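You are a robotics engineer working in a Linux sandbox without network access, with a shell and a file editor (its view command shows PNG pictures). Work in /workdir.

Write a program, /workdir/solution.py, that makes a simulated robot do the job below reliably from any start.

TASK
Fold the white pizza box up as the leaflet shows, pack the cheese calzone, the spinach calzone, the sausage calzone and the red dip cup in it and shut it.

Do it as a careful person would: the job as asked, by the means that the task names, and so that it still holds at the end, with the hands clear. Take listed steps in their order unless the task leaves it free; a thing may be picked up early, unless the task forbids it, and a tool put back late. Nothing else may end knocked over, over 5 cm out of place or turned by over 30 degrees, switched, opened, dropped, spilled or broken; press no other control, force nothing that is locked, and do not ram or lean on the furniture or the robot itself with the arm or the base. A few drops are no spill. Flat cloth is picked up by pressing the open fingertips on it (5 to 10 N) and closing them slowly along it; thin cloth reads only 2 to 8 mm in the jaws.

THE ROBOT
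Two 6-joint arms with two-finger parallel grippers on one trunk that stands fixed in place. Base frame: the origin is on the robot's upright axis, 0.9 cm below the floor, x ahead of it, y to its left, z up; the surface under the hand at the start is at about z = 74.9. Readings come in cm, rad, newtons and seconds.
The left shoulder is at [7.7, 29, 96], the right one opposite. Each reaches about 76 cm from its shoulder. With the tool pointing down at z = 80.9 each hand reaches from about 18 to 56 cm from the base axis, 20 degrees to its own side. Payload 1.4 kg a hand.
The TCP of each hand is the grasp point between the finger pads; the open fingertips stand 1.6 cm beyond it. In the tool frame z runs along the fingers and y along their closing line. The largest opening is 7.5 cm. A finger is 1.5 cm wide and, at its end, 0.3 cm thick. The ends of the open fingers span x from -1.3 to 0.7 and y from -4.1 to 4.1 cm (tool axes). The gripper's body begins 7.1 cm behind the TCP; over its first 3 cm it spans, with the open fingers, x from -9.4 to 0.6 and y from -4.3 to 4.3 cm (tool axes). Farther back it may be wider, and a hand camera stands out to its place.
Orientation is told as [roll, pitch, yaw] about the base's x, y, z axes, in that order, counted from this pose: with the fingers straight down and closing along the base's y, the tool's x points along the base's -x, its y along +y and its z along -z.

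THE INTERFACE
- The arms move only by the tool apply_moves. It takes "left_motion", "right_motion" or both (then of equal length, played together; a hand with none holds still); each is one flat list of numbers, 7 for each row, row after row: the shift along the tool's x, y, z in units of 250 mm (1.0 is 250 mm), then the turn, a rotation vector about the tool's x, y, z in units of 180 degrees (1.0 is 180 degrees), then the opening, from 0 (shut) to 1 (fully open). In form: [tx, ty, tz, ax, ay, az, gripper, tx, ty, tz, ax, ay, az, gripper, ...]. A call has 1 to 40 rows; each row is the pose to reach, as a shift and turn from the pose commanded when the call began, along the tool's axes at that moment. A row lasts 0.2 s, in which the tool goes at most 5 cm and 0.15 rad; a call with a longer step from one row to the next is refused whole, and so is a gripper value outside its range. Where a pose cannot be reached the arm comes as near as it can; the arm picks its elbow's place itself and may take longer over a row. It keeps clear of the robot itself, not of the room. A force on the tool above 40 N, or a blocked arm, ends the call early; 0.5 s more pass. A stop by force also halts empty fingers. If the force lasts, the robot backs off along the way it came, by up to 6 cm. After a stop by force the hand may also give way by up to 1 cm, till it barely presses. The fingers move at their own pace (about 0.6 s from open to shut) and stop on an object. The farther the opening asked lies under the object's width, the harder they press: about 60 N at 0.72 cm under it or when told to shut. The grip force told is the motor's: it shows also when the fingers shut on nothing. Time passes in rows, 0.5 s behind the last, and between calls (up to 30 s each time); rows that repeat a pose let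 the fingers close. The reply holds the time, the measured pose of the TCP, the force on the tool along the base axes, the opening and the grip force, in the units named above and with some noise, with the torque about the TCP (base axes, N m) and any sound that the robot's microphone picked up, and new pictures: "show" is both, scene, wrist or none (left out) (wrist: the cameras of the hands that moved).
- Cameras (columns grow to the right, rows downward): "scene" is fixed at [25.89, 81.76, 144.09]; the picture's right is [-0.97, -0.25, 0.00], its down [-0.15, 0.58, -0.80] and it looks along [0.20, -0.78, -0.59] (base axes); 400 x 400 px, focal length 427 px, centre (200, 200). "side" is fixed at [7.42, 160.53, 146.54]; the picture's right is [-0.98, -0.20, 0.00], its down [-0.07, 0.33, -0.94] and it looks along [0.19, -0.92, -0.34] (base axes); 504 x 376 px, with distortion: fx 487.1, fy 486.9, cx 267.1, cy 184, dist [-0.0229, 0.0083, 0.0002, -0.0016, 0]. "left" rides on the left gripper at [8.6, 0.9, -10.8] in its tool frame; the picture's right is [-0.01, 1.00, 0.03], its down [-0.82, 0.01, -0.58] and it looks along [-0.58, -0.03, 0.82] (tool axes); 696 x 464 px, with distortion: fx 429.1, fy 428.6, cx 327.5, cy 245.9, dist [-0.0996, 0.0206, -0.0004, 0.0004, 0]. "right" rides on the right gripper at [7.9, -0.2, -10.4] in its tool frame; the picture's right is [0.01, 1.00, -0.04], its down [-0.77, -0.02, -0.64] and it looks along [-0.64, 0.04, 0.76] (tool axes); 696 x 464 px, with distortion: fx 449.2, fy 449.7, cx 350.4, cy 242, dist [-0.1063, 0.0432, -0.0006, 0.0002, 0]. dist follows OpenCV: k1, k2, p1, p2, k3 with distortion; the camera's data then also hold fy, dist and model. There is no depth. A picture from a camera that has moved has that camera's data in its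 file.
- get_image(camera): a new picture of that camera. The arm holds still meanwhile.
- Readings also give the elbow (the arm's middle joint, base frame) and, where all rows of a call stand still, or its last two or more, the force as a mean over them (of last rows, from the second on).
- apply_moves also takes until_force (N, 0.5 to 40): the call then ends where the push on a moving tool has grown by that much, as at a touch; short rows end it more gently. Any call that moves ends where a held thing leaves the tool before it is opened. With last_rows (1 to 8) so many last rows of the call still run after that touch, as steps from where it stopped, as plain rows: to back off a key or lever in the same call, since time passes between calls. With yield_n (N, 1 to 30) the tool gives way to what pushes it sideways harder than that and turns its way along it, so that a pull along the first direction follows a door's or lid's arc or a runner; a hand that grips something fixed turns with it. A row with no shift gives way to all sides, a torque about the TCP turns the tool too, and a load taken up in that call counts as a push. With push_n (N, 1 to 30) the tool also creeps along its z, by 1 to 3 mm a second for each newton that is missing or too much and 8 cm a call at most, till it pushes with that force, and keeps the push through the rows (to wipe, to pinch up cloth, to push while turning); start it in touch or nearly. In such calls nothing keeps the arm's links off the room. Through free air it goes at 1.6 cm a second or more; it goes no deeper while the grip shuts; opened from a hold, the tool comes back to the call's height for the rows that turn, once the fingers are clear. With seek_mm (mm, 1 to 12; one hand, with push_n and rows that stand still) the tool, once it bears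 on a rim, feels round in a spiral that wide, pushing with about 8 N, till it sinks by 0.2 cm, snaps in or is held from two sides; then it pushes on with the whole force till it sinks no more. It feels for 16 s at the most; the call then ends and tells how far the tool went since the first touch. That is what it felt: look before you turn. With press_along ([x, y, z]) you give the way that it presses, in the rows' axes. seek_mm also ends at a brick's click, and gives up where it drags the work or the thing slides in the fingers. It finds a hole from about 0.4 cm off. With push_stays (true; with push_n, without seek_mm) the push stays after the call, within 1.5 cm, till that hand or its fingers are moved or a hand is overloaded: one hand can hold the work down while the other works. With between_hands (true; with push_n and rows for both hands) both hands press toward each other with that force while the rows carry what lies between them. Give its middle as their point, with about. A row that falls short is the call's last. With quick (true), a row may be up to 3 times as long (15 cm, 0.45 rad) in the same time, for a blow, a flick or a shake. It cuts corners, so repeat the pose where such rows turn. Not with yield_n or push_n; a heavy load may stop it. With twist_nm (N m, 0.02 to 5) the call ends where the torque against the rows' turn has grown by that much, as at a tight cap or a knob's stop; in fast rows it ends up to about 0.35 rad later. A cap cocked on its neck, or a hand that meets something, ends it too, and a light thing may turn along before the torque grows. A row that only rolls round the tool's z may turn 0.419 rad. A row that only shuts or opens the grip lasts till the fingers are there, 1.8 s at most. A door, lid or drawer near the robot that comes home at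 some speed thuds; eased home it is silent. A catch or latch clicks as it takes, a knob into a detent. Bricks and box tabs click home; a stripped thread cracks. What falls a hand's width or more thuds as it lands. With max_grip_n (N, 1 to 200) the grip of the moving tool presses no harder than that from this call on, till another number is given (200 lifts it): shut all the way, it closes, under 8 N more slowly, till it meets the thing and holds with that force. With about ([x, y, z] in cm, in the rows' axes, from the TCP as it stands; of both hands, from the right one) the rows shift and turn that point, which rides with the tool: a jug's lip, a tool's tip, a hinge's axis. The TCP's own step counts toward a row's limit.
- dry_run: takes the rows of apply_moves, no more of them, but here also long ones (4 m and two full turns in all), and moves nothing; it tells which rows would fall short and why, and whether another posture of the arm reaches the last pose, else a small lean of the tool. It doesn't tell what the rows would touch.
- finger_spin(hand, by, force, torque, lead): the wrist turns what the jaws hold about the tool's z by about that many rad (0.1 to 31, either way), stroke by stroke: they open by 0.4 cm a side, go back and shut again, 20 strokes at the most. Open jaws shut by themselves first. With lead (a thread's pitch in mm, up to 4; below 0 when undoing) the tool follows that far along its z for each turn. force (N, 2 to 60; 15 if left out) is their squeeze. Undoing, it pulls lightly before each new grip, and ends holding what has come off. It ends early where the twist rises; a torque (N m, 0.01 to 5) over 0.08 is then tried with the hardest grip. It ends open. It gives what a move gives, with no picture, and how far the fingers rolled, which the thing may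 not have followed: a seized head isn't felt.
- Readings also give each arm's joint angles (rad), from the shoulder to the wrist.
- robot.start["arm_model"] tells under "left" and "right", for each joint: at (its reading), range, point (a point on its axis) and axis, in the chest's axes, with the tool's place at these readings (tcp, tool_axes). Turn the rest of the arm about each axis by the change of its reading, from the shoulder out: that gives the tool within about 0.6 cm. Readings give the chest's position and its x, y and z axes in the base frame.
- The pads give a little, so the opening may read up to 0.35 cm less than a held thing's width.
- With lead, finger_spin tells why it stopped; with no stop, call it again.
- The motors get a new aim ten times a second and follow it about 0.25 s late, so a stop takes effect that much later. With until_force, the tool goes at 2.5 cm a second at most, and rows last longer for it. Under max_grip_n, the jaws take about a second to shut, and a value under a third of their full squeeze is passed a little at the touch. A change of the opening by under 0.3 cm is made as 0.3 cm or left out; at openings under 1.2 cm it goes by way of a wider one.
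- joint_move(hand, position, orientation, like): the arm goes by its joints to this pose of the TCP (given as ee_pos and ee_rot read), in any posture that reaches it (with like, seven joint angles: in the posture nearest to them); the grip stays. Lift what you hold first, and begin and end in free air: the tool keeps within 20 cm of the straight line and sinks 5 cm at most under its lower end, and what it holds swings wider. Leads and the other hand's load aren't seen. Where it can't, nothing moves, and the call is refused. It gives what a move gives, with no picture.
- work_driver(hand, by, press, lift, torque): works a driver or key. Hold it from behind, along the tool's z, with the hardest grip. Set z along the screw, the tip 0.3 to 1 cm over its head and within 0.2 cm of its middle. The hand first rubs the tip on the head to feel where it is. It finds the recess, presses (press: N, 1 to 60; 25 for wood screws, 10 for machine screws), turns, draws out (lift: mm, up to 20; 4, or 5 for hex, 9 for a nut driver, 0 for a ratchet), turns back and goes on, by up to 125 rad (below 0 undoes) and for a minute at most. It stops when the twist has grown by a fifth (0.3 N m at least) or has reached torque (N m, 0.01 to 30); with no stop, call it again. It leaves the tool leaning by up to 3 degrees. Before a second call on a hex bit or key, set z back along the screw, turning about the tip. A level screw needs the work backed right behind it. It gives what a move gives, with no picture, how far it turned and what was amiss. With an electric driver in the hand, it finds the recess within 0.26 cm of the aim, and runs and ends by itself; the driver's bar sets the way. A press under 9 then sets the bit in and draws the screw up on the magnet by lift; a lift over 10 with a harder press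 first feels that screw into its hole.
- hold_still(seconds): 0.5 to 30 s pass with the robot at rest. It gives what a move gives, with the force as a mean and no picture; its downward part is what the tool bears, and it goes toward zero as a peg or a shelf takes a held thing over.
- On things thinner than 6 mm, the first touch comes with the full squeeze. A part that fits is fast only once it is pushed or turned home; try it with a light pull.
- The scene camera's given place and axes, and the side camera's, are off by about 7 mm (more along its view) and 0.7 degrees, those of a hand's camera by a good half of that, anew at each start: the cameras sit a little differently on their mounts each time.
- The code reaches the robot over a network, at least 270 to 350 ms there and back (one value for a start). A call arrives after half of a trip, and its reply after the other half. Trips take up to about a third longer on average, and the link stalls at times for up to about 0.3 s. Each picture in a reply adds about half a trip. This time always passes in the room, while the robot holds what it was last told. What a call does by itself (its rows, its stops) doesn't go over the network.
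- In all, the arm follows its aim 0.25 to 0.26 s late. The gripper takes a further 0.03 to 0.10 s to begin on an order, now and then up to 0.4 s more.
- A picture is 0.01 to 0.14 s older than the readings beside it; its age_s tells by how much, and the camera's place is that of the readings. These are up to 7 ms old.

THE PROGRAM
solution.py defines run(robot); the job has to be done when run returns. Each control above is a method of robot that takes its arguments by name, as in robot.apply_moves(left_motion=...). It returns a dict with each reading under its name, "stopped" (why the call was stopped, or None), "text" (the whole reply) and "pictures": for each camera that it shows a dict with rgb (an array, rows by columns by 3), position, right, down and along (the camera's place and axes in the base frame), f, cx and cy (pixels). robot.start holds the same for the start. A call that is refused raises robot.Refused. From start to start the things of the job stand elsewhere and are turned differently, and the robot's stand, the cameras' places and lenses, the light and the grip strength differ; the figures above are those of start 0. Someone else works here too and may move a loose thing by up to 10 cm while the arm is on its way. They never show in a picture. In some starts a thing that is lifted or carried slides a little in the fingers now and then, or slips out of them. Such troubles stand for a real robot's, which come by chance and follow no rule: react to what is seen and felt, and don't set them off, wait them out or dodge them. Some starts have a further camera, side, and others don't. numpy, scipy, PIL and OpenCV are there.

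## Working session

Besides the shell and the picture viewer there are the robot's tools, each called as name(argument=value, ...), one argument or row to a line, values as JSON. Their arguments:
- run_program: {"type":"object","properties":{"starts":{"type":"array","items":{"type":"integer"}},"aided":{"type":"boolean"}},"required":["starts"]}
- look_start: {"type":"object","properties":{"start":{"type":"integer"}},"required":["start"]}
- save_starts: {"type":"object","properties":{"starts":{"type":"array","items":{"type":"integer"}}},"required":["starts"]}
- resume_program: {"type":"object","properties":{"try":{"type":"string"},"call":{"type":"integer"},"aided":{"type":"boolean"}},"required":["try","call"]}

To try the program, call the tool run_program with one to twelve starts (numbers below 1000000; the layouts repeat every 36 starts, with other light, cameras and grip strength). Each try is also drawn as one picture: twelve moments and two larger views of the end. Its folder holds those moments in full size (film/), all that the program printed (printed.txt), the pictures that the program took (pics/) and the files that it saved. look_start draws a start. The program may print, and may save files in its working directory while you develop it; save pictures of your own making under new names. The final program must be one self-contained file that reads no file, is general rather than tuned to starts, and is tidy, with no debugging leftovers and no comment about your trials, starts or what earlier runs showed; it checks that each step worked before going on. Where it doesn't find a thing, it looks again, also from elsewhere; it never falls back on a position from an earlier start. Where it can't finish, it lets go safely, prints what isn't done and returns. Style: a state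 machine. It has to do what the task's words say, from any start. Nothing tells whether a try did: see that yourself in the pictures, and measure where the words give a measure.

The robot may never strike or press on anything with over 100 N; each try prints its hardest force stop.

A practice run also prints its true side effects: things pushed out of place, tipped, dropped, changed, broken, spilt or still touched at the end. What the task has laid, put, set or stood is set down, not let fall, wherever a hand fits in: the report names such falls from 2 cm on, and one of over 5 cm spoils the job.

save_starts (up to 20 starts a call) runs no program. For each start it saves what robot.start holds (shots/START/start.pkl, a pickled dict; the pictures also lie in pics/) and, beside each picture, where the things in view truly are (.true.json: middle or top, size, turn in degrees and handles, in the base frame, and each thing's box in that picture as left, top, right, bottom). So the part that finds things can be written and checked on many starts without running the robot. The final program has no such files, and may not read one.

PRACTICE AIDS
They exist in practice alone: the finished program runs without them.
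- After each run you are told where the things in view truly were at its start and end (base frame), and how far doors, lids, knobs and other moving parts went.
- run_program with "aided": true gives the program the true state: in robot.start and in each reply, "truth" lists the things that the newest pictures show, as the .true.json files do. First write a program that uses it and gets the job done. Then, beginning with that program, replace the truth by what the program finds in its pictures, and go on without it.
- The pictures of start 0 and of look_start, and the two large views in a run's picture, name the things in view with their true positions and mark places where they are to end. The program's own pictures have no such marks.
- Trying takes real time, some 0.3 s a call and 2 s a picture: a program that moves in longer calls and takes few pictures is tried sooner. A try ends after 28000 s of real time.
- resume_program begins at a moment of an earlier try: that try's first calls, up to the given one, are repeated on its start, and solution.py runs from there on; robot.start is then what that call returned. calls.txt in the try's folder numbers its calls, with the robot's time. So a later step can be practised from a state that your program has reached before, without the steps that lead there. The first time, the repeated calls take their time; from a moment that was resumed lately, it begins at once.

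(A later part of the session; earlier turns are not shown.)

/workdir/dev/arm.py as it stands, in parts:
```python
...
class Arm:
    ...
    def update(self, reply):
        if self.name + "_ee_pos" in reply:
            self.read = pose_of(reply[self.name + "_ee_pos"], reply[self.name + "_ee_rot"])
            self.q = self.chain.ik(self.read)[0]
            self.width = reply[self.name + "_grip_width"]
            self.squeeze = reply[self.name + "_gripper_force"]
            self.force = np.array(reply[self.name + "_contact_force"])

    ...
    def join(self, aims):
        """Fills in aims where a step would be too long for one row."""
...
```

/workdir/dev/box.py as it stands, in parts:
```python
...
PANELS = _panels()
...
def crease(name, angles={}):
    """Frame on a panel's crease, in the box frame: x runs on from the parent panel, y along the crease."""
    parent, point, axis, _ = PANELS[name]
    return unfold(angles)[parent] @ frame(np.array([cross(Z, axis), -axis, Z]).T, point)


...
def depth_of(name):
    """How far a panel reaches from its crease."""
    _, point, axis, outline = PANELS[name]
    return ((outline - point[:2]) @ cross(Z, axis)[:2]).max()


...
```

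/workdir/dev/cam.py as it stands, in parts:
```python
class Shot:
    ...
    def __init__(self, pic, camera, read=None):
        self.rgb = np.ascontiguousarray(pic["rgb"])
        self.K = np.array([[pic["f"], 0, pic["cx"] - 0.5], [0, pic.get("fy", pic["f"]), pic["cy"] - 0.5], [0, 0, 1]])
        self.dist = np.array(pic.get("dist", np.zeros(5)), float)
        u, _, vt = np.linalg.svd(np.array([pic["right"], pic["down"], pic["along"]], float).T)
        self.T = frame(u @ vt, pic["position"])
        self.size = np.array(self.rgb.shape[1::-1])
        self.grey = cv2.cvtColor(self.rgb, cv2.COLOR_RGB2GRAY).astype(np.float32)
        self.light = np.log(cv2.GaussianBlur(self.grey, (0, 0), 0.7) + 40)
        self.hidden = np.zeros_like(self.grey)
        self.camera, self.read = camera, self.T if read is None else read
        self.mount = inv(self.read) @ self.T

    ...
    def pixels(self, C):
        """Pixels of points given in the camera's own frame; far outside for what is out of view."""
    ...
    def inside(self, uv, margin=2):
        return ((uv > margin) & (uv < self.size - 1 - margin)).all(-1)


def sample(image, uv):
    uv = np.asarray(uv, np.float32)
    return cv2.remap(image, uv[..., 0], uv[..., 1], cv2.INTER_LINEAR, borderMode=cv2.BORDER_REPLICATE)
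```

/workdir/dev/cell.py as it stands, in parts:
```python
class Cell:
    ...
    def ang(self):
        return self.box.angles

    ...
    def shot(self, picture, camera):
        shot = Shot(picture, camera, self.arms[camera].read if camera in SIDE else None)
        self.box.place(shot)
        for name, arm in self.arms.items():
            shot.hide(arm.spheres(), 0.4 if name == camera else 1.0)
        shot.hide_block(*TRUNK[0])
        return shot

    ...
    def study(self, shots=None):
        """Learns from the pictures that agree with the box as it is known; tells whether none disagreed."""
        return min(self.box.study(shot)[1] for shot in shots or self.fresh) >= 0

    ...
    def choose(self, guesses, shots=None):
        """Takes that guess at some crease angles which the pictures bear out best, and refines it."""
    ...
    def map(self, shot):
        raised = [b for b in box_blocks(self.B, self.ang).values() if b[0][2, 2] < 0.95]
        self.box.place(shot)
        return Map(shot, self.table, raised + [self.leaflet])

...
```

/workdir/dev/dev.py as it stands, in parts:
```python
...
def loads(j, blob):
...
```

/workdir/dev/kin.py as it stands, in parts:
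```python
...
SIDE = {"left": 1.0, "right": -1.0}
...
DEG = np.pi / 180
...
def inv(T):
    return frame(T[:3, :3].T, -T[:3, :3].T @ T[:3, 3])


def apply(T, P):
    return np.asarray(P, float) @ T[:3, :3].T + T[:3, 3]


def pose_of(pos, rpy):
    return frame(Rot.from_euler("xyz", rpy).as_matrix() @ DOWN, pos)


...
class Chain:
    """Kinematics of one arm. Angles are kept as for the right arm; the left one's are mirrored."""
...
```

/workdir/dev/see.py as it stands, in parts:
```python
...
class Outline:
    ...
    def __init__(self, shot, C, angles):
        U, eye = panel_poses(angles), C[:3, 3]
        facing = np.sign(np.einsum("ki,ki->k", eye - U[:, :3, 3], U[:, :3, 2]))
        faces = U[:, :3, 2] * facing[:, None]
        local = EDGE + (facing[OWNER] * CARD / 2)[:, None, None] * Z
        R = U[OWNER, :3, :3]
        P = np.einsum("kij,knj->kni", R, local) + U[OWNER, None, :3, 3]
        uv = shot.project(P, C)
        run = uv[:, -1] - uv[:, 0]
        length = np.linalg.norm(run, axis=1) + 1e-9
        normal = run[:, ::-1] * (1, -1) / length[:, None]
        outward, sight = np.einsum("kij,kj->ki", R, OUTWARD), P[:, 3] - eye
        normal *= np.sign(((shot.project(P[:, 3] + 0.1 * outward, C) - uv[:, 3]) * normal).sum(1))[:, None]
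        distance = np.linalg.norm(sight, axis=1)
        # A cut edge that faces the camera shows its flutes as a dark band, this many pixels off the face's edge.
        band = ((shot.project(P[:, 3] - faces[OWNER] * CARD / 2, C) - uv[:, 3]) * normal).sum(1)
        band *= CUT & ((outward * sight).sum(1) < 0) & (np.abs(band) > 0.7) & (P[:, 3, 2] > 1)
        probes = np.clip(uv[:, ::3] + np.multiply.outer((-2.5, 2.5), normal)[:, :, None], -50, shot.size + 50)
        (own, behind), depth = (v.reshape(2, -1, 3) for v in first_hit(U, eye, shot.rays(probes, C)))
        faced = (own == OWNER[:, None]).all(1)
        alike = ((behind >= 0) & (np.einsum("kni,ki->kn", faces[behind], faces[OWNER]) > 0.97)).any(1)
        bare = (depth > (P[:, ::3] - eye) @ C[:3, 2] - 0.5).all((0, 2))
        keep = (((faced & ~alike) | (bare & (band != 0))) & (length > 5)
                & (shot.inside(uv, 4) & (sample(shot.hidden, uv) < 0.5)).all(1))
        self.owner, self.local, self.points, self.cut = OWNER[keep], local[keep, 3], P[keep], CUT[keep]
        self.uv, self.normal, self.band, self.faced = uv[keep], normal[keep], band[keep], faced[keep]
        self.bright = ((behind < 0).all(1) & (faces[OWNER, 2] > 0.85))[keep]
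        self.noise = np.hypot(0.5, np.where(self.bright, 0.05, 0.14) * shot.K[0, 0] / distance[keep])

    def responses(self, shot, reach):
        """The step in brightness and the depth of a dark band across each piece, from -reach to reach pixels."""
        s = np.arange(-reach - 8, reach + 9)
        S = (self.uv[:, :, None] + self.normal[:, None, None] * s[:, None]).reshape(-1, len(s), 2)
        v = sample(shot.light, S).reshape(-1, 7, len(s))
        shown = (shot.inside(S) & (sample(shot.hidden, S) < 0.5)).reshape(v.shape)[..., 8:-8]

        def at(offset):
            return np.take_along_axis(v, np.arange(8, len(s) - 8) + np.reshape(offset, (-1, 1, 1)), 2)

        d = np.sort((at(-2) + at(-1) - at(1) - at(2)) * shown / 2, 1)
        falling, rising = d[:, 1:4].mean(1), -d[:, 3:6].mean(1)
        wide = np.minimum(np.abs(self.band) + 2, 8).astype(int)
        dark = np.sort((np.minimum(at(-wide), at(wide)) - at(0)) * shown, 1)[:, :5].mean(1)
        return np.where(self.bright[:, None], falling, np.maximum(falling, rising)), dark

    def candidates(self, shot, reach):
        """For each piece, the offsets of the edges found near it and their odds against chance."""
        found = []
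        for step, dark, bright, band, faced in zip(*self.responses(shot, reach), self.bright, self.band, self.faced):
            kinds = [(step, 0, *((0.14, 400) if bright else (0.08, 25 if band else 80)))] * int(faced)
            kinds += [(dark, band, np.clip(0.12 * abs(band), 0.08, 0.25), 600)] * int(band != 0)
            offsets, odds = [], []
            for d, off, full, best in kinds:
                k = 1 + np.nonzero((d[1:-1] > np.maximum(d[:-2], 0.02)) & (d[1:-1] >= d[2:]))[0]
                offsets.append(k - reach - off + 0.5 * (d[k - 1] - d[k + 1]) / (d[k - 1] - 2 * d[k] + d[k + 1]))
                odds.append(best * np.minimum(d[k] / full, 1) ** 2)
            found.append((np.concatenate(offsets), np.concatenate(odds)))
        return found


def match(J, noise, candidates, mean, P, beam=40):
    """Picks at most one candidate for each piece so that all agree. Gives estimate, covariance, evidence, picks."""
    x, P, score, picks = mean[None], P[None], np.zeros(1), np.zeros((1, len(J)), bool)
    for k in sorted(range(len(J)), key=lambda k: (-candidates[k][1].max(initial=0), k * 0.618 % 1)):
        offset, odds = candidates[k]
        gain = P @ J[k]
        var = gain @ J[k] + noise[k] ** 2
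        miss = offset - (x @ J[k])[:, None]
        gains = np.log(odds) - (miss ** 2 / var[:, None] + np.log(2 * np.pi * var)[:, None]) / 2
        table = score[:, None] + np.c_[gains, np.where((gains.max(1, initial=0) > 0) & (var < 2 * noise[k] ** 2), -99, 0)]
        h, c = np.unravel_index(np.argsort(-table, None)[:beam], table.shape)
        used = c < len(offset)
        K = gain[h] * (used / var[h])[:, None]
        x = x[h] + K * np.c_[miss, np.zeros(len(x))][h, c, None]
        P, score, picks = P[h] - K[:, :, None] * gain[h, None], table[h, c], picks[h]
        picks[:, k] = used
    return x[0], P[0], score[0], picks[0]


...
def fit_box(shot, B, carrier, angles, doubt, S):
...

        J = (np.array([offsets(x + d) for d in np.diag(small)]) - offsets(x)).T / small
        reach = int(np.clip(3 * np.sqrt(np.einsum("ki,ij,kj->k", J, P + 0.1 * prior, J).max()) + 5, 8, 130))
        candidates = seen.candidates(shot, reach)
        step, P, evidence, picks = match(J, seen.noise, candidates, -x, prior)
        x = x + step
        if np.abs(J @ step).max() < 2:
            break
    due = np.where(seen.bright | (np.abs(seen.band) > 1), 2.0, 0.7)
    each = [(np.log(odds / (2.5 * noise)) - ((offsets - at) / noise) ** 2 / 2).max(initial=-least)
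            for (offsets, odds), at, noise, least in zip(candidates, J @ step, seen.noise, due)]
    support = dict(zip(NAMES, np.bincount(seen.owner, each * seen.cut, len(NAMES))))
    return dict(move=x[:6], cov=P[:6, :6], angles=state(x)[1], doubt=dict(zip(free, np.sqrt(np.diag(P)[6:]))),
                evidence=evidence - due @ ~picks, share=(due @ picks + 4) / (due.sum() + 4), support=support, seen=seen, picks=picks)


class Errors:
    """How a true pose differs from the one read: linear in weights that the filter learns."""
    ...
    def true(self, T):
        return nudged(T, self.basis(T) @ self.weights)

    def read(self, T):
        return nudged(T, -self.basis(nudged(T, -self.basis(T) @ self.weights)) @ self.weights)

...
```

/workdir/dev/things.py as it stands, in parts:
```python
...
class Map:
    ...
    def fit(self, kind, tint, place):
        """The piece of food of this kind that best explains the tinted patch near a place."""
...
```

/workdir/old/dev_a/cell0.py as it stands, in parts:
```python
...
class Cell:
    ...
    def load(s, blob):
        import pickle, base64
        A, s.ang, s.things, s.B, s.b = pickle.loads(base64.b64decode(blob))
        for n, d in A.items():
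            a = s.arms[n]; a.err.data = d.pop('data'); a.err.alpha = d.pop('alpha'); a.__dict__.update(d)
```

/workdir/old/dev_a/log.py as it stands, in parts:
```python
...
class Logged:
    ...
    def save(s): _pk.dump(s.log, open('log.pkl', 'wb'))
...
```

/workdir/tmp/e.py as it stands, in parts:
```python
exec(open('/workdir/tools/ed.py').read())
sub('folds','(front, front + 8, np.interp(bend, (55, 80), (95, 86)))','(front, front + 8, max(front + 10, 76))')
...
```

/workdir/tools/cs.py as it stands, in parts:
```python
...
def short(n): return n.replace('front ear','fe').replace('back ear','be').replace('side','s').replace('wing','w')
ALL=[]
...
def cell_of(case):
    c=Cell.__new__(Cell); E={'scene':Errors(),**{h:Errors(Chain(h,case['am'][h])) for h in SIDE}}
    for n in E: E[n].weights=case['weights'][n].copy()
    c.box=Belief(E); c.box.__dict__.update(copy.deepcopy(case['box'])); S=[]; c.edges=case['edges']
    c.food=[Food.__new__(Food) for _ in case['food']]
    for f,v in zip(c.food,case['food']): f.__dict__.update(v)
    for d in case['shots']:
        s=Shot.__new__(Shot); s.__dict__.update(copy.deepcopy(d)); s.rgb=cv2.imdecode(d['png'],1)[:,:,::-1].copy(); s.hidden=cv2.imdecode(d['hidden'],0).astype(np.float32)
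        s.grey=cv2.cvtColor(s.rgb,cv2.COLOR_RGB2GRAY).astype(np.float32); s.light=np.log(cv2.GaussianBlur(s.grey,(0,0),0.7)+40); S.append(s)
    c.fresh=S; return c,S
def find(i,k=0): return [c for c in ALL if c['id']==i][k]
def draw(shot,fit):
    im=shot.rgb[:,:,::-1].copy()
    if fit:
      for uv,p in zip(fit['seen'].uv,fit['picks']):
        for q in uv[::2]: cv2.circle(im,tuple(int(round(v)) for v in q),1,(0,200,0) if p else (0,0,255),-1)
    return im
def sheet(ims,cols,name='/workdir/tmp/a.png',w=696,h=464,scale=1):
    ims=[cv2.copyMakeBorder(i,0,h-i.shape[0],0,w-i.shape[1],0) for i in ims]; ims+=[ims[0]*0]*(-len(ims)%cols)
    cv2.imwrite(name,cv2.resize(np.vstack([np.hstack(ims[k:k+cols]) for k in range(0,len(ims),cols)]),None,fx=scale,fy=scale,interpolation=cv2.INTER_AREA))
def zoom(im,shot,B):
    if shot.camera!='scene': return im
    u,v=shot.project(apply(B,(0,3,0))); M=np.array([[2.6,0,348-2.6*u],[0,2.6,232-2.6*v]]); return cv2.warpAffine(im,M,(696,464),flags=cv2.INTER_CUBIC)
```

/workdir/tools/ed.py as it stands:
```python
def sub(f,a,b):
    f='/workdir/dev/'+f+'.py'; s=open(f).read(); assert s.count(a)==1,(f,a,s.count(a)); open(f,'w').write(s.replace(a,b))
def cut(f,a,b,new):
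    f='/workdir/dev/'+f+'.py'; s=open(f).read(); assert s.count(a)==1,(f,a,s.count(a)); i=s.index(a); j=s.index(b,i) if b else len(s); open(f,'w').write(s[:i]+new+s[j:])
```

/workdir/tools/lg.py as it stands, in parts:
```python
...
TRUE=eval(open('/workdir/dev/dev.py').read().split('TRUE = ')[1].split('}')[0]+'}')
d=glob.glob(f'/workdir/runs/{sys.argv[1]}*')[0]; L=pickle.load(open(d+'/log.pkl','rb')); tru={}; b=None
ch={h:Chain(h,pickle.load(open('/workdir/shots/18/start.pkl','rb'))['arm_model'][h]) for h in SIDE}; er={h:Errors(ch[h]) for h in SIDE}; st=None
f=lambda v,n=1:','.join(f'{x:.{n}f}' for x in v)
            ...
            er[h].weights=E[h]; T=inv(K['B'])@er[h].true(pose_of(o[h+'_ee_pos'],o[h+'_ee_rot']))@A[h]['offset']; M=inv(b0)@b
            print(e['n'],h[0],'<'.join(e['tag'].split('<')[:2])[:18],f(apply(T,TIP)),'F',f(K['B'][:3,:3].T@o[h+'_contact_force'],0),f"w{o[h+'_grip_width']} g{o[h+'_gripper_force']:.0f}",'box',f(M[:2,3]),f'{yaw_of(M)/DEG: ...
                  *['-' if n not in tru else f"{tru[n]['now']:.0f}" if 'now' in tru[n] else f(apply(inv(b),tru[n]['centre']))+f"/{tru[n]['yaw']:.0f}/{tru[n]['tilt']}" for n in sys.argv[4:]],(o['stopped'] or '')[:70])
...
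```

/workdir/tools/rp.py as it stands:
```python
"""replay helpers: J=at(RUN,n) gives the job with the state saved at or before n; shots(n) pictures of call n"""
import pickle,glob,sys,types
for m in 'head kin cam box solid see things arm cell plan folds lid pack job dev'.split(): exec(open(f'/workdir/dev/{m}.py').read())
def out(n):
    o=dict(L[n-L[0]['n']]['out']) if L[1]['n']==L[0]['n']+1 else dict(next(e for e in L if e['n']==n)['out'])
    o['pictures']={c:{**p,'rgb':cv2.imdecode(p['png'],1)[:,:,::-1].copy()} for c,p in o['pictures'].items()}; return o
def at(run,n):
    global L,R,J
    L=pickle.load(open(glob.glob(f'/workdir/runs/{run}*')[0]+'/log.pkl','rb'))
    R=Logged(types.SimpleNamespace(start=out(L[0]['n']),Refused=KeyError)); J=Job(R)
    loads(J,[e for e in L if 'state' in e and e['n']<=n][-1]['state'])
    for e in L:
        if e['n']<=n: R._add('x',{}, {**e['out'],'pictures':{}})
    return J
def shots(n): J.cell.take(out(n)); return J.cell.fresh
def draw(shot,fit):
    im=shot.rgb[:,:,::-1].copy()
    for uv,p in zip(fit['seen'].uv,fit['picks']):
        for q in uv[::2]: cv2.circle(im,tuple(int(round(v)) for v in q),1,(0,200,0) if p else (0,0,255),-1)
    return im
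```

View /workdir/tmp/a.png

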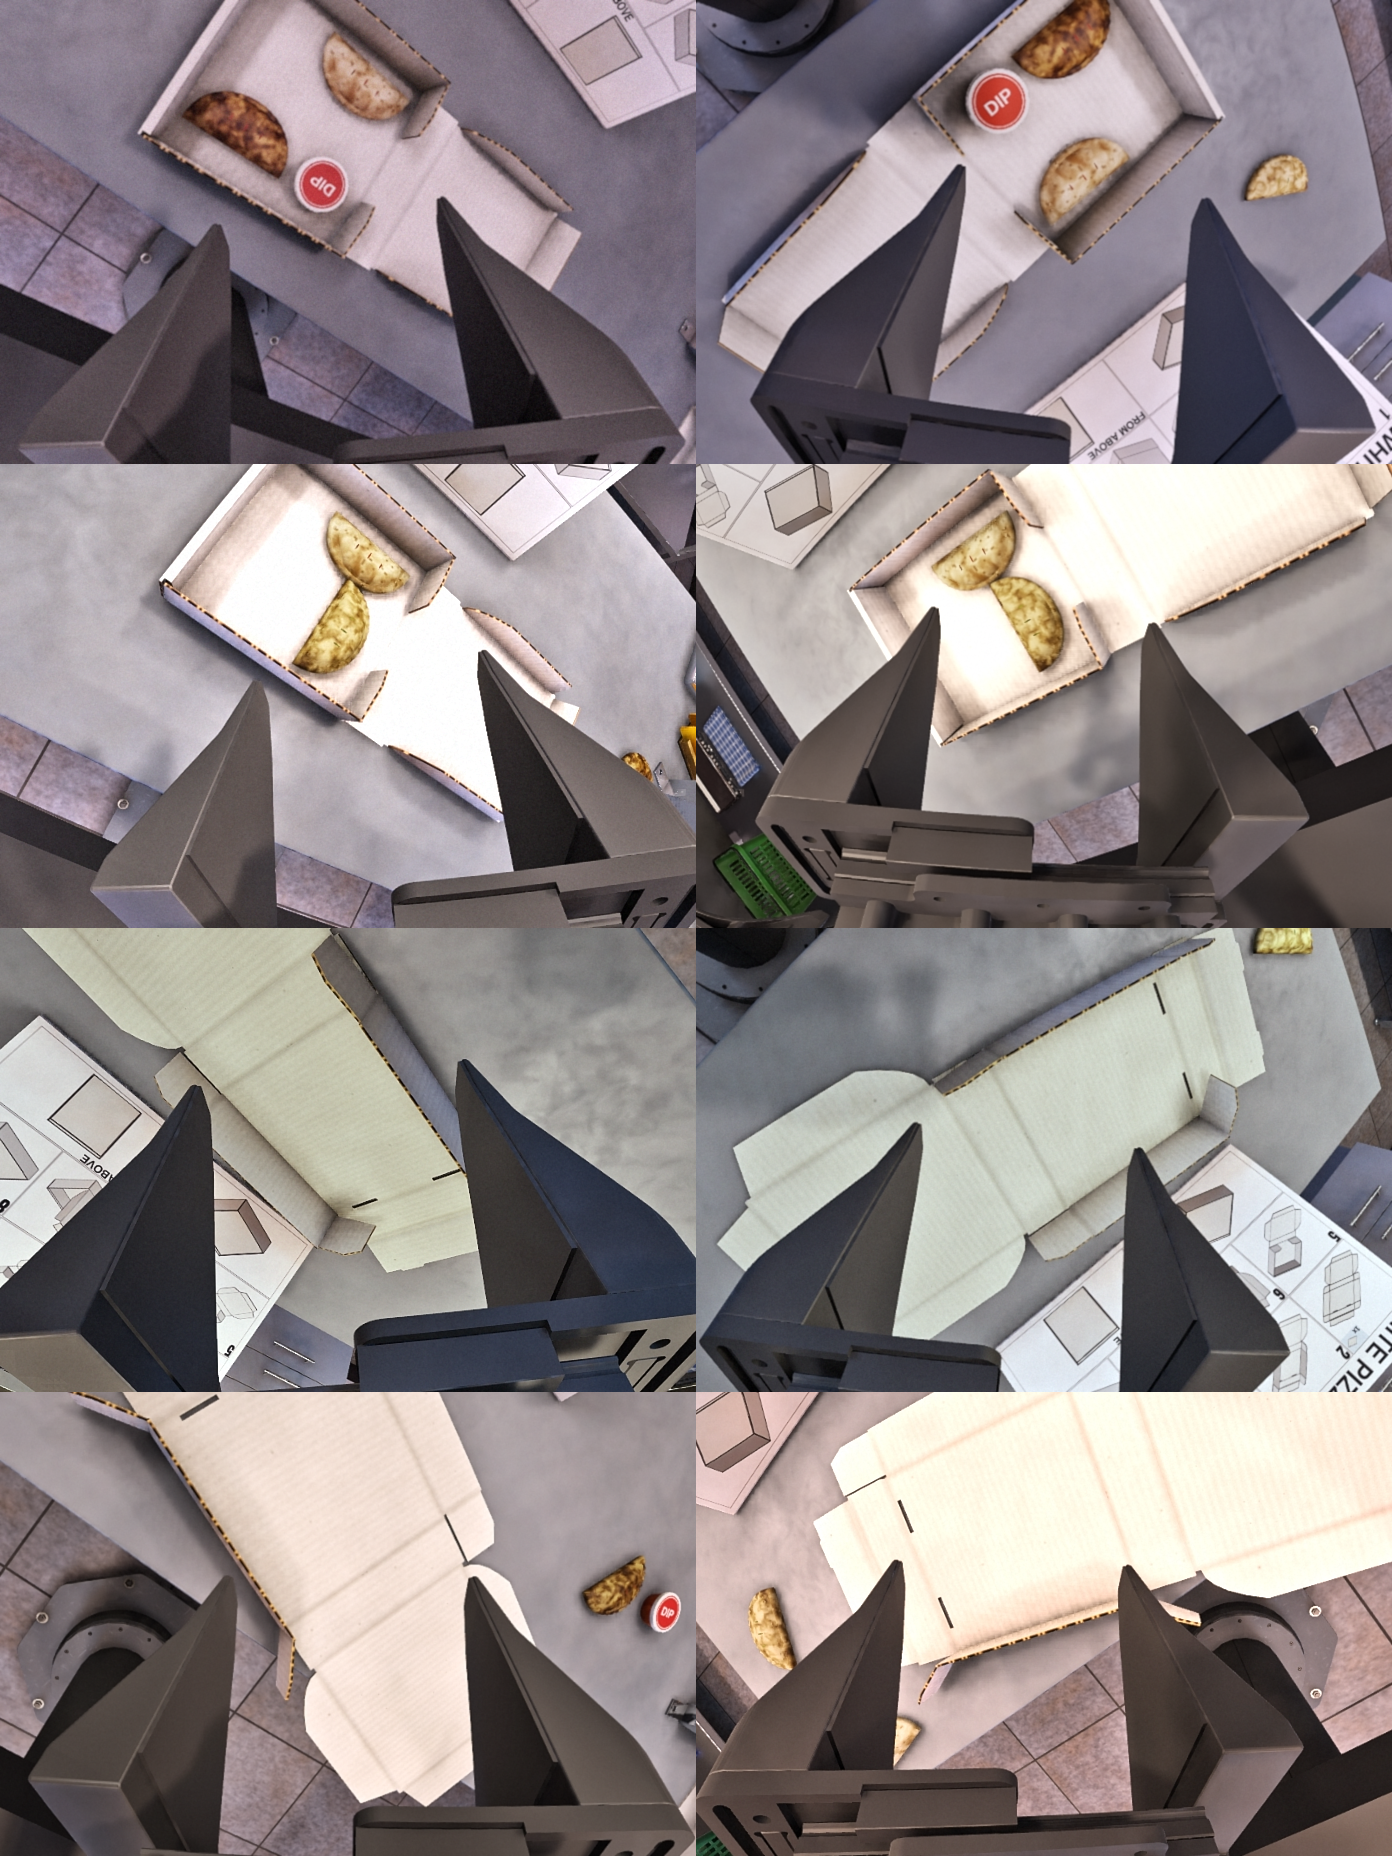

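```bash
cd /workdir && cat > tmp/c3.py <<'E'
exec(open('/workdir/tools/cs.py').read())
rows=[];null=[]
for case in ALL[::2]:
    c,S=cell_of(case); c.ang.update(case['tru']); c.box.doubt.update({n:2.0*(abs(a)>3) for n,a in case['tru'].items()})
    if case['id']=='75.5:90': continue
    for s in S:
        f=c.box.fit(s)
        if not f or f['share']<.7 or f['evidence']<20: continue
        o=f['seen']; k=np.nonzero(o.band!=0)[0]
        if not len(k): continue
        rgb=cv2.GaussianBlur(s.rgb.astype(np.float32),(0,0),.7); warm=np.log((rgb[...,0]+30)/(rgb[...,2]+30))
        t=np.arange(-60,61)
        for i in k:
            uv=np.linspace(o.uv[i,0],o.uv[i,-1],21)[:,None]+o.normal[i]*t[:,None]
            w=sample(warm,uv); l=sample(s.light,uv); wd=int(min(abs(o.band[i])+2.5,18))
            def ridge(v): return v-np.maximum(np.roll(v,wd,-1),np.roll(v,-wd,-1))
            r1=ridge(w.mean(0)); r2=ridge(w.reshape(3,7,-1).mean(1)).min(0); r3=ridge(np.abs(np.diff(l,2,0)).mean(0)); r4=ridge(-l.mean(0))
            r5=(lambda v:(v-(np.roll(v,wd,-1)+np.roll(v,-wd,-1))/2-np.abs(np.roll(v,wd,-1)-np.roll(v,-wd,-1))/2))(np.sort(w.reshape(3,7,-1),1)[:,3:].mean(1)).min(0)
            m=np.abs(t-o.band[i])<=2+o.noise[i]; far=(np.abs(t)<40)&(np.abs(t-o.band[i])>2*wd+3)&(sample(s.hidden,uv).max(0)<.5)
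            rows.append([s.camera=='scene',abs(o.band[i])]+[r[m].max() for r in(r1,r2,r3,r4,r5)]+[r[far].max(initial=0) for r in(r1,r2,r3,r4,r5)])
R=np.array(rows); np.save('/workdir/tmp/ridge.npy',R); np.set_printoptions(precision=3,suppress=True,linewidth=150)
for sc,a,b in((1,0,9),(0,.7,1),(0,1,1.5),(0,1.5,2.5),(0,2.5,4),(0,4,20)):
    X=R[(R[:,0]==sc)&(R[:,1]>a)&(R[:,1]<=b)]; print(sc,a,b,len(X))
    if len(X): print('  hit 10%',np.percentile(X[:,2:7],10,0),'50%',np.percentile(X[:,2:7],50,0),'\n  null 50%',np.percentile(X[:,7:],50,0),'90%',np.percentile(X[:,7:],90,0))
E
python3 tmp/c3.py
```

```text
1 0 9 1
  hit 10% [0.012 0.008 0.001 0.106 0.007] 50% [0.012 0.008 0.001 0.106 0.007] 
  null 50% [0.004 0.002 0.001 0.003 0.001] 90% [0.004 0.002 0.001 0.003 0.001]
0 0.7 1 59
  hit 10% [ 0.002 -0.002  0.002  0.005 -0.002] 50% [0.065 0.037 0.016 0.113 0.044] 
  null 50% [0.004 0.    0.004 0.01  0.   ] 90% [0.008 0.002 0.012 0.065 0.002]
0 1 1.5 165
  hit 10% [0.037 0.017 0.005 0.009 0.014] 50% [0.133 0.11  0.033 0.169 0.121] 
  null 50% [0.004 0.    0.003 0.016 0.   ] 90% [0.013 0.003 0.015 0.111 0.003]
0 1.5 2.5 214
  hit 10% [0.176 0.134 0.014 0.018 0.15 ] 50% [0.256 0.219 0.06  0.276 0.237] 
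  null 50% [0.005 0.001 0.004 0.017 0.001] 90% [0.019 0.005 0.017 0.143 0.006]
0 2.5 4 311
  hit 10% [0.294 0.263 0.029 0.073 0.274] 50% [0.392 0.368 0.214 0.418 0.389] 
  null 50% [0.005 0.001 0.008 0.05  0.001] 90% [0.028 0.024 0.03  0.18  0.025]
0 4 20 57
  hit 10% [0.325 0.292 0.017 0.324 0.298] 50% [0.413 0.391 0.134 0.647 0.396] 
  null 50% [0.002 0.    0.007 0.005 0.   ] 90% [0.015 0.007 0.025 0.078 0.003]
```

```bash
cd /workdir && python3 tools/lg.py 075_start7 22 47 side+ | cut -c1-110; python3 tools/lg.py 075_start7 133 156 side- | cut -c1-110;  python3 tools/lg.py 075_start1 22 31 side+ | cut -c1-110
```

```text
22 r line<work 11.9,5.3,2.0 F 0,-1,3 w7.51 g0 box 0.0,0.0 -0  0 
23 r settle<work 12.0,5.4,2.1 F -2,-5,-3 w7.51 g0 box 0.0,0.0 -0  0 
24 r settle<work 12.0,5.5,2.3 F -2,0,-3 w7.51 g0 box 0.0,0.0 -0  0 
25 r settle<work 11.9,5.1,2.5 F -2,-1,-2 w7.51 g0 box 0.0,0.0 -0  0 
26 r line<work 11.8,4.8,0.5 F -1,-0,2 w7.51 g0 box 0.0,0.0 -0  0 
27 r bear<work 11.9,5.0,0.2 F -0,-1,6 w7.48 g0 box 0.0,0.0 -0  0 
28 r work<sides 11.9,5.1,0.1 F 1,2,6 w6.29 g1 box 0.0,0.0 -0  -0 
29 r bear<work 12.3,5.4,-0.3 F -3,0,25 w6.26 g0 box 0.0,0.0 -0  -0 
30 r jaws<work 12.5,5.3,-0.2 F 1,2,26 w5.65 g9 box 0.0,0.0 -0  0 
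31 r through<work 10.1,5.2,0.9 F -0,-0,19 w1.22 g0 box 0.3,0.1 -0  0 
32 r jaws<work 10.7,5.4,1.0 F -1,-0,19 w1.48 g0 box 0.9,0.1 -0  0 
33 r line<work 10.7,5.3,2.2 F 1,0,-2 w1.59 g0 box 0.9,0.1 -0  0 
34 r line<work 12.1,4.9,7.4 F -2,-5,-0 w7.51 g0 box 0.8,0.1 -0  0 
35 r go<approach 12.0,-0.4,7.1 F 1,5,0 w7.51 g0 box 0.0,0.0 -0  0 
36 r line<work 12.3,-0.5,2.4 F -1,-1,2 w7.51 g0 box 0.0,0.0 -0  0 
37 r settle<work 12.5,-0.2,1.8 F 2,4,0 w7.51 g0 box 0.0,0.0 -0  0 
38 r settle<work 12.4,-0.4,2.2 F -0,1,-4 w7.51 g0 box 0.0,0.0 -0  0 
39 r line<work 12.4,-0.6,0.0 F -1,-0,2 w7.51 g0 box 0.0,0.0 -0  0 
40 r bear<work 12.4,-0.6,-0.1 F 0,1,8 w7.48 g0 box 0.0,0.0 -0  0 
41 r work<sides 12.6,-0.6,-0.2 F 1,2,7 w6.21 g1 box 0.0,0.0 -0  -0 
42 r bear<work 12.9,-0.0,-0.8 F 0,4,26 w6.18 g1 box 0.0,0.0 -0  -0 
43 r jaws<work 12.9,-0.0,-0.8 F 1,5,27 w6.06 g10 box 0.0,0.0 -0  0 
44 r through<work 9.9,-0.5,0.6 F -4,-1,19 w1.48 g0 box 0.0,0.0 -0  3 
45 r jaws<work 10.3,-0.4,0.7 F -3,-1,21 w1.68 g0 box 0.4,0.1 -0  3 
46 r line<work 10.0,-0.9,2.6 F -4,-4,-2 w1.8 g0 box 0.4,0.1 -0  3 
47 r line<work 12.4,-0.6,7.0 F -2,-5,-1 w7.51 g0 box 0.4,0.1 -0  3 
133 l line<work -12.1,-5.3,2.1 F 1,-0,1 w7.48 g0 box 0.0,0.0 -0  0 
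134 l settle<work -12.1,-5.3,1.8 F -1,-0,1 w7.48 g0 box 0.0,0.0 -0  0 
135 l settle<work -11.9,-5.8,2.0 F -6,2,-2 w7.48 g0 box 0.0,0.0 -0  0 
136 l settle<work -12.9,-5.4,2.8 F -0,0,-2 w7.48 g0 box 0.0,0.0 -0  0 
137 l line<work -12.5,-5.6,0.2 F 0,0,3 w7.48 g0 box 0.0,0.0 -0  0 
138 l bear<work -12.5,-5.6,0.1 F 1,-0,7 w7.45 g0 box 0.0,0.0 -0  0 
139 l work<sides -12.6,-5.5,0.1 F -6,2,11 w6.23 g0 box -0.1,-0.1 -0  0 
140 l bear<work -12.6,-5.5,-0.3 F -0,2,24 w6.23 g0 box -0.1,-0.1 -0  0 
141 l jaws<work -12.6,-5.5,-0.3 F 1,2,24 w6.12 g9 box -0.1,-0.1 -0  0 
142 l through<work -9.7,-5.6,-0.3 F 4,1,19 w0.0 g0 box -0.7,-0.3 -1  0 
143 l jaws<work -9.9,-5.6,-0.1 F 3,0,19 w0.29 g0 box -0.7,-0.3 -1  0 
144 l line<work -9.8,-5.9,0.8 F -1,2,-3 w0.41 g0 box -0.6,-0.4 -1  0 
145 l line<work -12.8,-5.6,7.2 F 8,-2,0 w7.45 g0 box 0.0,-0.2 -0  0 
146 l go<approach -12.6,0.8,7.0 F 8,-5,-0 w7.45 g0 box 0.0,0.0 -0  0 
147 l line<work -12.3,0.8,2.2 F -1,-0,2 w7.45 g0 box 0.0,0.0 -0  0 
148 l line<work -12.3,0.8,0.3 F -0,-0,3 w7.45 g0 box 0.0,0.0 -0  0 
149 l bear<work -12.3,0.9,0.3 F -1,-1,8 w7.45 g0 box 0.0,0.0 -0  0 
150 l work<sides -12.5,0.9,0.2 F -7,1,10 w6.21 g0 box -0.1,0.1 -0  0 
151 l bear<work -12.2,0.7,-0.4 F -3,-0,24 w6.21 g0 box -0.1,0.1 -0  0 
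152 l jaws<work -12.3,0.8,-0.3 F -0,-1,24 w6.0 g13 box -0.1,0.1 -0  0 
153 l through<work -9.4,0.4,-0.4 F 4,-0,22 w0.0 g5 box -0.7,-0.0 -0  0 
154 l jaws<work -9.6,0.5,-0.2 F 3,-1,21 w0.29 g0 box -0.7,-0.0 -0  0 
155 l line<work -9.3,0.0,0.9 F -1,0,-3 w0.41 g0 box -0.6,-0.1 -0  0 
156 l line<work -12.7,0.6,7.3 F 9,-2,0 w7.51 g0 box -0.2,-0.0 -0  0 
22 l line<work -12.4,-0.9,2.1 F -0,1,3 w7.5 g0 box 0.0,0.0 -0  0 
23 l settle<work -12.2,-1.1,1.8 F 6,-1,2 w7.5 g0 box 0.0,0.0 -0  0 
24 l settle<work -12.3,-1.1,1.6 F 8,-3,1 w7.5 g0 box 0.0,0.0 -0  0 
25 l settle<work -12.9,-0.9,2.2 F 1,0,-3 w7.5 g0 box 0.0,0.0 -0  0 
26 l line<work -12.5,-1.1,0.0 F 3,-0,4 w7.5 g0 box 0.0,0.0 -0  0 
27 l bear<work -12.4,-1.0,-0.1 F 4,-0,8 w7.5 g0 box 0.0,0.0 -0  0 
28 l work<sides -12.7,-0.9,-0.1 F -7,4,12 w6.28 g1 box 0.0,0.0 -0  -0 
29 l bear<work -12.7,-0.9,-0.6 F 4,1,25 w6.28 g0 box 0.0,0.0 -0  -0 
30 l jaws<work -12.7,-0.9,-0.6 F 1,2,25 w6.23 g13 box 0.0,0.0 -0  -0 
31 l through<work -10.9,-1.1,1.0 F 5,-0,25 w3.15 g0 box -1.2,0.3 2  -0 
```

```bash
cd /workdir && sed -i "s#d=glob.glob(f'/workdir/runs/{sys.argv\[1\]}\*')\[0\]#d=sorted(glob.glob(f'/workdir/runs/{sys.argv[1]}*'))[0]#" tools/lg.py && sed -i "s#glob.glob(f'/workdir/runs/{run}\*')\[0\]#sorted(glob.glob(f'/workdir/runs/{run}*'))[0]#" tools/rp.py && cat > tmp/p1.py <<'E'
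import pickle,glob,sys,numpy as np,zlib,re
for m in 'head kin cam box solid see'.split(): exec(open(f'/workdir/dev/{m}.py').read())
LONG={'s':'side','w':'wing'}
for d in sorted(glob.glob('/workdir/runs/'+sys.argv[1]+'*')):
    L=pickle.load(open(d+'/log.pkl','rb')); ch={h:Chain(h,L[0]['out']['arm_model'][h]) for h in SIDE}; er={h:Errors(ch[h]) for h in SIDE}
    for l in open(d+'/notes.txt'):
        m=re.match(r'\[(\d+)\] (\d+) Pinch (\S+) (.)(\S+).*?=(-?\d+)',l)
        if not m: continue
        b,a=int(m[1]),int(m[2]); name=LONG.get(m[3][0],'')+m[3][1] if len(m[3])==2 else m[3]; h='left' if m[4]=='l' else 'right'
        A,E,K=pickle.loads(zlib.decompress(L[a]['state']))[:3]; er[h].weights=E[h]; es=L[a+1:b+1]; k=[e['tag'].split('<')[0] for e in es].index('jaws')
        def st(e):
            o=e['out']; T=inv(K['B']@crease(name))@er[h].true(pose_of(o[h+'_ee_pos'],o[h+'_ee_rot']))@A[h]['offset']; s=np.sign(T[0,1]); w=o[h+'_grip_width']
            return f"{w:.2f} g{o[h+'_gripper_force']:2.0f} r{np.arcsin(s*T[2,1])/DEG:5.1f}"+(f" gap{apply(T,(0,s*w/2,1.6))[0]-depth_of(name):5.1f}" if e is es[k] else '')
        print(d[-2:],f'{m[3]:5} {m[4]+m[5]:17}',st(es[k-3])[-6:],'|',st(es[k-1]),'|',st(es[k]),'|',st(es[k+1]),'->',m[6])
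E
python3 tmp/p1.py 075
```

```text
t1 s+    r(-20,1,6,46)     r -2.7 | 6.28 g 0 r -1.4 | 5.96 g 9 r -1.4 gap  0.1 | 4.86 g12 r 44.0 -> 18
t1 s-    l(-10,-1,3,46)    r -3.9 | 6.14 g 0 r -3.0 | 5.83 g 9 r -2.6 gap -0.1 | 1.04 g 0 r 42.3 -> 10
t1 inner l(0,1,2.5,46)     r -3.2 | 6.19 g 1 r -2.3 | 6.14 g12 r -2.3 gap -0.6 | 5.24 g13 r 42.3 -> 5
t1 w-    r(0,-1,0,46)      r -3.4 | 5.42 g 3 r -3.0 | 5.38 g15 r -2.7 gap -0.4 | 0.00 g 9 r 40.2 -> 10
t1 w+    r(0,1,-4,36)      r -3.8 | 5.44 g 5 r -2.1 | 5.42 g14 r -2.1 gap  0.1 | 2.43 g 0 r 32.5 -> 16
t1 flap  r(0,-1,-4,46)     r -2.7 | 5.54 g 5 r -1.8 | 5.53 g14 r -1.9 gap -0.1 | 4.09 g15 r 43.9 -> 20
11 s-    l(0,1,0,46)       r -2.7 | 6.21 g 3 r -2.3 | 6.18 g15 r -2.1 gap -0.2 | 1.86 g 0 r 42.2 -> 11
11 s+    l(0,1,0,36)       r -2.4 | 6.26 g 4 r -0.7 | 6.21 g14 r -0.7 gap  0.6 | 4.12 g 0 r 33.1 -> 10
11 inner l(0,1,2.5,46)     r -3.3 | 6.21 g 0 r -2.1 | 5.92 g 9 r -2.1 gap -0.4 | 5.16 g12 r 43.1 -> 16
11 w-    r(10,-1,-4,46)    r -3.4 | 5.37 g 4 r -2.9 | 5.34 g15 r -2.9 gap  0.1 | 2.99 g 0 r 42.1 -> 17
11 w+    r(-10,1,4,36)     r -3.0 | 5.39 g 4 r -1.4 | 5.31 g11 r -1.4 gap  0.7 | 2.00 g 0 r 31.8 -> 3
11 w+    r(-30,1,0,46)     r -3.4 | 5.39 g 4 r -0.4 | 5.31 g12 r -0.3 gap  0.8 | 3.02 g 0 r 44.7 -> 19
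11 flap  r(10,-1,-4,36)    r -3.1 | 5.42 g 4 r -1.9 | 5.39 g14 r -1.9 gap  0.1 | 4.00 g11 r 34.5 -> 12
15 s+    l(10,-1,-6,46)    r -3.4 | 6.18 g 1 r -2.4 | 5.91 g12 r -2.2 gap  0.1 | 4.83 g16 r 43.2 -> 18
15 s-    l(-20,1,3,46)     r -4.1 | 6.26 g 0 r -2.4 | 5.94 g11 r -2.4 gap -0.3 | 0.62 g 0 r 41.7 -> 0
15 s-    l(-10,1,6,46)     r -3.4 | 6.40 g 0 r -1.7 | 6.16 g14 r -1.6 gap  0.4 | 2.89 g 0 r 41.9 -> 11
15 inner l(0,1,2.5,46)     r -2.8 | 6.24 g 6 r -1.1 | 6.21 g16 r -1.1 gap -0.4 | 5.24 g14 r 44.9 -> 6
15 w-    r(0,-1,-4,46)     r -4.0 | 5.40 g 5 r -3.0 | 5.37 g16 r -3.2 gap -0.8 | 1.76 g 0 r 40.9 -> 14
15 w+    r(-20,1,-4,36)    r -3.2 | 5.40 g 5 r -2.1 | 5.35 g15 r -2.0 gap  0.1 | 2.16 g 0 r 30.3 -> 5
15 w+    r(-30,1,-4,46)    r -3.3 | 5.45 g 5 r -2.3 | 5.37 g13 r -2.1 gap  0.3 | 3.32 g 0 r 42.8 -> 21
15 flap  r(10,-1,-4,46)    r -2.6 | 5.45 g 5 r -1.7 | 5.43 g16 r -1.7 gap -0.1 | 4.02 g14 r 44.6 -> 20
18 s-    l(0,1,0,46)       r -3.6 | 6.28 g 0 r -3.0 | 6.23 g13 r -3.0 gap  0.3 | 3.15 g 0 r 42.3 -> 16
18 s+    l(0,-1,6,36)      r -3.1 | 6.33 g 4 r -1.9 | 6.28 g13 r -2.1 gap  0.6 | 4.37 g 0 r 32.5 -> 12
18 inner l(0,1,2.5,46)     r -3.2 | 6.19 g 1 r -2.0 | 5.96 g13 r -2.0 gap  0.1 | 5.20 g14 r 42.6 -> 11
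t2 s+    r(-30,1,6,46)     r -3.3 | 6.33 g 6 r -3.4 | 6.33 g15 r -3.4 gap -0.1 | 4.87 g 5 r 43.3 -> 21
t5 s-    l(0,1,0,46)       r -3.1 | 6.29 g 0 r -2.9 | 6.19 g12 r -3.0 gap -0.3 | 0.17 g 0 r 39.1 -> 2
t5 s-    l(0,-1,6,46)      r -2.9 | 6.26 g 4 r -2.9 | 6.22 g15 r -2.9 gap -0.2 | 0.00 g17 r 38.5 -> 6
t5 s-    l(-10,1,-3,46)    r -3.4 | 6.22 g 0 r -2.5 | 6.19 g14 r -2.5 gap  0.1 | 4.83 g14 r 43.2 -> 20
t5 s+    l(0,1,-6,36)      r -2.8 | 6.29 g 0 r -1.1 | 5.98 g11 r -1.2 gap  0.7 | 3.54 g 0 r 32.5 -> 9
t7 s+    r(-20,1,6,46)     r -3.4 | 6.26 g 0 r -2.3 | 5.65 g 9 r -2.2 gap -0.1 | 1.22 g 0 r 40.0 -> 0
t7 s+    r(-30,1,0,46)     r -3.2 | 6.18 g 1 r -1.9 | 6.06 g10 r -1.8 gap  0.5 | 1.48 g 0 r 40.6 -> 3
t7 s+    l(20,1,0,36)      r -2.8 | 6.26 g 0 r -0.5 | 5.77 g10 r -0.4 gap  1.0 | 2.06 g 0 r 33.9 -> 4
t7 s-    r(30,-1,-6,46)    r -3.1 | 6.29 g 2 r -2.4 | 6.00 g 8 r -2.3 gap  0.1 | 0.52 g 0 r 42.5 -> 0
t7 s+    r(-10,1,3,36)     r -3.5 | 6.21 g 0 r -2.3 | 5.74 g 9 r -2.2 gap  0.1 | 4.90 g10 r 33.0 -> 12
t7 s-    l(-10,1,6,46)     r -3.0 | 6.23 g 0 r -2.5 | 6.12 g 9 r -2.5 gap  0.1 | 0.00 g 0 r 40.4 -> 0
t7 s-    l(-20,1,0,46)     r -3.1 | 6.21 g 0 r -2.6 | 6.00 g13 r -2.5 gap -0.2 | 0.00 g 5 r 41.0 -> 0
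t7 s-    l(-20,1,3,46)     r -3.1 | 6.21 g 4 r -2.4 | 5.97 g13 r -2.4 gap -0.1 | 0.46 g 0 r 40.9 -> 0
t7 s-    l(-10,1,6,36)     r -3.2 | 6.26 g 0 r -2.6 | 5.94 g11 r -2.6 gap  0.1 | 2.64 g 0 r 30.4 -> 1
t7 s-    r(40,-1,-3,46)    r -3.0 | 6.32 g 3 r -2.4 | 6.21 g10 r -2.4 gap  0.3 | 0.99 g 0 r 43.1 -> 2
t9 s+    r(-40,1,0,46)     r -3.5 | 6.15 g 0 r -0.7 | 6.03 g10 r -0.7 gap  1.1 | 2.58 g 0 r 42.8 -> 12
t9 s-    l(-10,-1,0,46)    r -2.9 | 6.21 g 0 r -2.3 | 6.12 g11 r -2.4 gap  0.3 | 2.26 g 0 r 41.8 -> 12
t9 inner l(0,1,2.5,46)     r -3.4 | 6.21 g 4 r -1.9 | 6.18 g14 r -2.0 gap -0.5 | 5.22 g13 r 43.6 -> 5
t9 w-    r(0,-1,0,46)      r -3.5 | 5.39 g 4 r -3.0 | 5.37 g14 r -3.0 gap -0.4 | 2.00 g 0 r 41.4 -> 18
t9 w+    r(0,1,-4,36)      r -2.9 | 5.42 g 5 r -1.5 | 5.39 g15 r -1.5 gap  0.1 | 2.87 g 0 r 33.8 -> 16
t9 flap  r(10,-1,-4,46)    r -3.0 | 5.42 g 3 r -2.3 | 5.39 g15 r -2.3 gap -0.4 | 4.03 g11 r 44.2 -> 19
```

```bash
cd /workdir && cat > tmp/e1.py <<'E'
exec(open('/workdir/tools/ed.py').read())
sub('cam','''        self.hidden = np.zeros_like(self.grey)
''','''        self.warmth = np.log(cv2.GaussianBlur(self.rgb + np.float32(30), (0, 0), 0.7)) @ np.float32([1, 0, -1])
        self.hidden = np.zeros_like(self.grey)
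''')
sub('see','shows its flutes as a dark band','shows its flutes as a brown band')
cut('see','    def responses(self','def match(','''    def responses(self, shot, reach):
        """The step in brightness and the strength of a brown band across each piece, from -reach to reach pixels."""
        s = np.arange(-reach - 18, reach + 19)
        uv = np.linspace(self.uv[:, :-1], self.uv[:, 1:], 3, endpoint=False, axis=2).reshape(-1, 18, 1, 2)
        S = (uv + self.normal[:, None, None] * s[:, None]).reshape(-1, len(s), 2)
        light, warmth, shown = (v.reshape(-1, 6, 3, len(s)).mean(2) for v in (
            sample(shot.light, S), sample(shot.warmth, S), shot.inside(S) & (sample(shot.hidden, S) < 0.5)))

        def at(v, offset):
            return np.take_along_axis(v, np.arange(18, len(s) - 18) + np.reshape(offset, (-1, 1, 1)), 2)

        shown = at(shown, 0) == 1
        d = np.sort((at(light, -2) + at(light, -1) - at(light, 1) - at(light, 2)) * shown / 2, 1)
        falling, rising = d[:, 1:3].mean(1), -d[:, 3:5].mean(1)
        wide = np.minimum(np.abs(self.band) + 2.5, 18).astype(int)
        brown = (at(warmth, 0) - np.maximum(at(warmth, -wide), at(warmth, wide))) * shown
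        return (np.where(self.bright[:, None], falling, np.maximum(falling, rising)),
                brown.reshape(len(brown), 3, 2, -1).mean(2).min(1))

    def candidates(self, shot, reach):
        """For each piece, the offsets of the edges found near it and their odds against chance."""
        found = []
        for step, brown, bright, band, faced in zip(*self.responses(shot, reach), self.bright, self.band, self.faced):
            kinds = [(step, 0, *((0.14, 400) if bright else (0.08, 80)))] * int(faced and abs(band) < 1.5)
            kinds += [(brown, band, np.clip(0.06 * abs(band), 0.05, 0.2), 3000)] * int(band != 0)
            offsets, odds = [], []
            for d, off, full, best in kinds:
                k = 1 + np.nonzero((d[1:-1] > np.maximum(d[:-2], full / 4 if off else 0.02)) & (d[1:-1] >= d[2:]))[0]
                offsets.append(k - reach - off + 0.5 * (d[k - 1] - d[k + 1]) / (d[k - 1] - 2 * d[k] + d[k + 1]))
                odds.append(best * np.minimum(d[k] / full, 1) ** 2)
            found.append((np.concatenate(offsets), np.concatenate(odds)))
        return found


''')
sub('see','due = np.where(seen.bright | (np.abs(seen.band) > 1), 2.0, 0.7)','due = np.where(np.abs(seen.band) > 1.5, 4.0, np.where(seen.bright | (np.abs(seen.band) > 1), 2.0, 0.7))')
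E
cat tools/ed.py; python3 tmp/e1.py; sed -i 's/; S.append(s)$/; s.warmth=np.log(cv2.GaussianBlur(s.rgb+np.float32(30),(0,0),0.7))@np.float32([1,0,-1]); S.append(s)/' tools/cs.py
cat > tmp/c4.py <<'E'
import os; os.environ['OMP_NUM_THREADS']=os.environ['OPENBLAS_NUM_THREADS']='1'
import sys; GLOB=sys.argv[1] if len(sys.argv)>1 else '*'
exec(open('/workdir/tools/cs.py').read())
from multiprocessing import Pool
def one(k):
    case=ALL[k]; c,S=cell_of(case); g=case['guesses'][0]
    if case['id']=='75.5:90': return ''
    for n,a in case['tru'].items():
        if n not in g and abs(c.ang[n]-a)>9 and not (case['step']=='Sweep' and PANELS[n][0]==case['name']): c.ang[n]=a
    c.choose(case['guesses'],S)
    bad=[f"{short(n)} {case['tru'][n]:.0f}>{c.ang[n]:.0f}" for n in g if abs(case['tru'][n]-c.ang[n])>(5 if case['step']=='Pinch' else 8)]
    return ' '.join([case['id'],case['step']]+bad)+' | ' if bad else ''
t=time.time(); print(''.join(Pool(2).map(one,range(len(ALL)),4)),round(time.time()-t))
E
python3 tmp/c4.py
```

```text
def sub(f,a,b):
    f='/workdir/dev/'+f+'.py'; s=open(f).read(); assert s.count(a)==1,(f,a,s.count(a)); open(f,'w').write(s.replace(a,b))
def cut(f,a,b,new):
    f='/workdir/dev/'+f+'.py'; s=open(f).read(); assert s.count(a)==1,(f,a,s.count(a)); i=s.index(a); j=s.index(b,i) if b else len(s); open(f,'w').write(s[:i]+new+s[j:])
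75.1:140 Sweep be- -4>-24 fe- -4>-21 | 75.1:175 Pinch inner 5>12 | 75.1:192 Ear fe- 74>95 | 75.1:307 Roll rim 36>21 inner 72>90 fe+ 86>76 fe- 83>94 | 75.1:351 Roll s+ 90>102 | 75.11:114 Sweep be+ -16>-48 fe+ -21>-54 | 75.11:145 Sweep fe- -15>-4 | 75.11:207 Pinch inner 16>26 | 75.11:249 Ear be+ 4>104 | 75.11:324 Roll front 1>53 rim -1>8 fe+ 2>94 | 75.11:347 Roll front 1>35 inner 29>57 fe+ 2>97 | 75.15:82 Sweep fe+ -23>-12 | 75.15:130 Pinch inner 6>18 | 75.15:283 Roll rim 80>92 | 75.15:354 Pinch w+ 21>9 | 75.15:442 Sweep flap 87>33 | 75.15:605 LiftLid back 6>19 | 75.18:128 Sweep s+ 91>36 | 75.18:258 Ear be+ 5>27 | 75.18:380 Roll front 1>43 inner 26>63 fe+ 3>96 | 75.18:403 Roll front 1>53 inner 26>13 fe+ 3>91 | 75.18:427 Roll front 1>39 inner 26>44 s- 80>72 fe+ 3>87 | 75.18:460 Roll front 0>38 inner 26>60 fe+ 3>88 | 75.5:220 Sweep be+ 0>-36 fe+ 1>-36 | 75.7:59 Pinch s+ 4>18 | 75.7:76 Sweep be+ 0>-21 fe+ 0>-11 | 75.9:89 Pinch s- 12>23 | 75.9:149 Pinch inner 5>12 | 75.9:295 Roll front 52>88 rim 52>80 inner 57>85 s- 82>91 fe- 81>90 |  74
```

```bash
cd /workdir && cat > tmp/c1.py <<'E'
exec(open('/workdir/tools/cs.py').read())
ims=[]
for i in sys.argv[1:]:
    case=find(i); c,S=cell_of(case); g=case['guesses'][0]
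    for n,a in case['tru'].items():
        if n in g or abs(c.ang[n]-a)>9: c.ang[n]=a
    c.box.doubt.update(dict.fromkeys(g,5.))
    for s in S:
        f=c.box.fit(s); im=zoom(draw(s,f),s,c.B); cv2.putText(im,f"{i} {s.camera} {short(case['name'])} true {case['tru'][case['name']]:.0f} "+(f"fit {f['angles'][case['name']]:.0f} ev {f['evidence']:.0f} sh {f['share']:.2f}" if f else ''),(5,18),0,.6,(0,255,255),2); ims.append(im); c.box.study(s)
    ims+=[ims[0]*0]*(-len(ims)%3)
sheet(ims,3,scale=.75)
E
python3 tmp/c1.py 75.18:128 75.11:249 75.1:192 75.15:442
```

```text
(no output)
```

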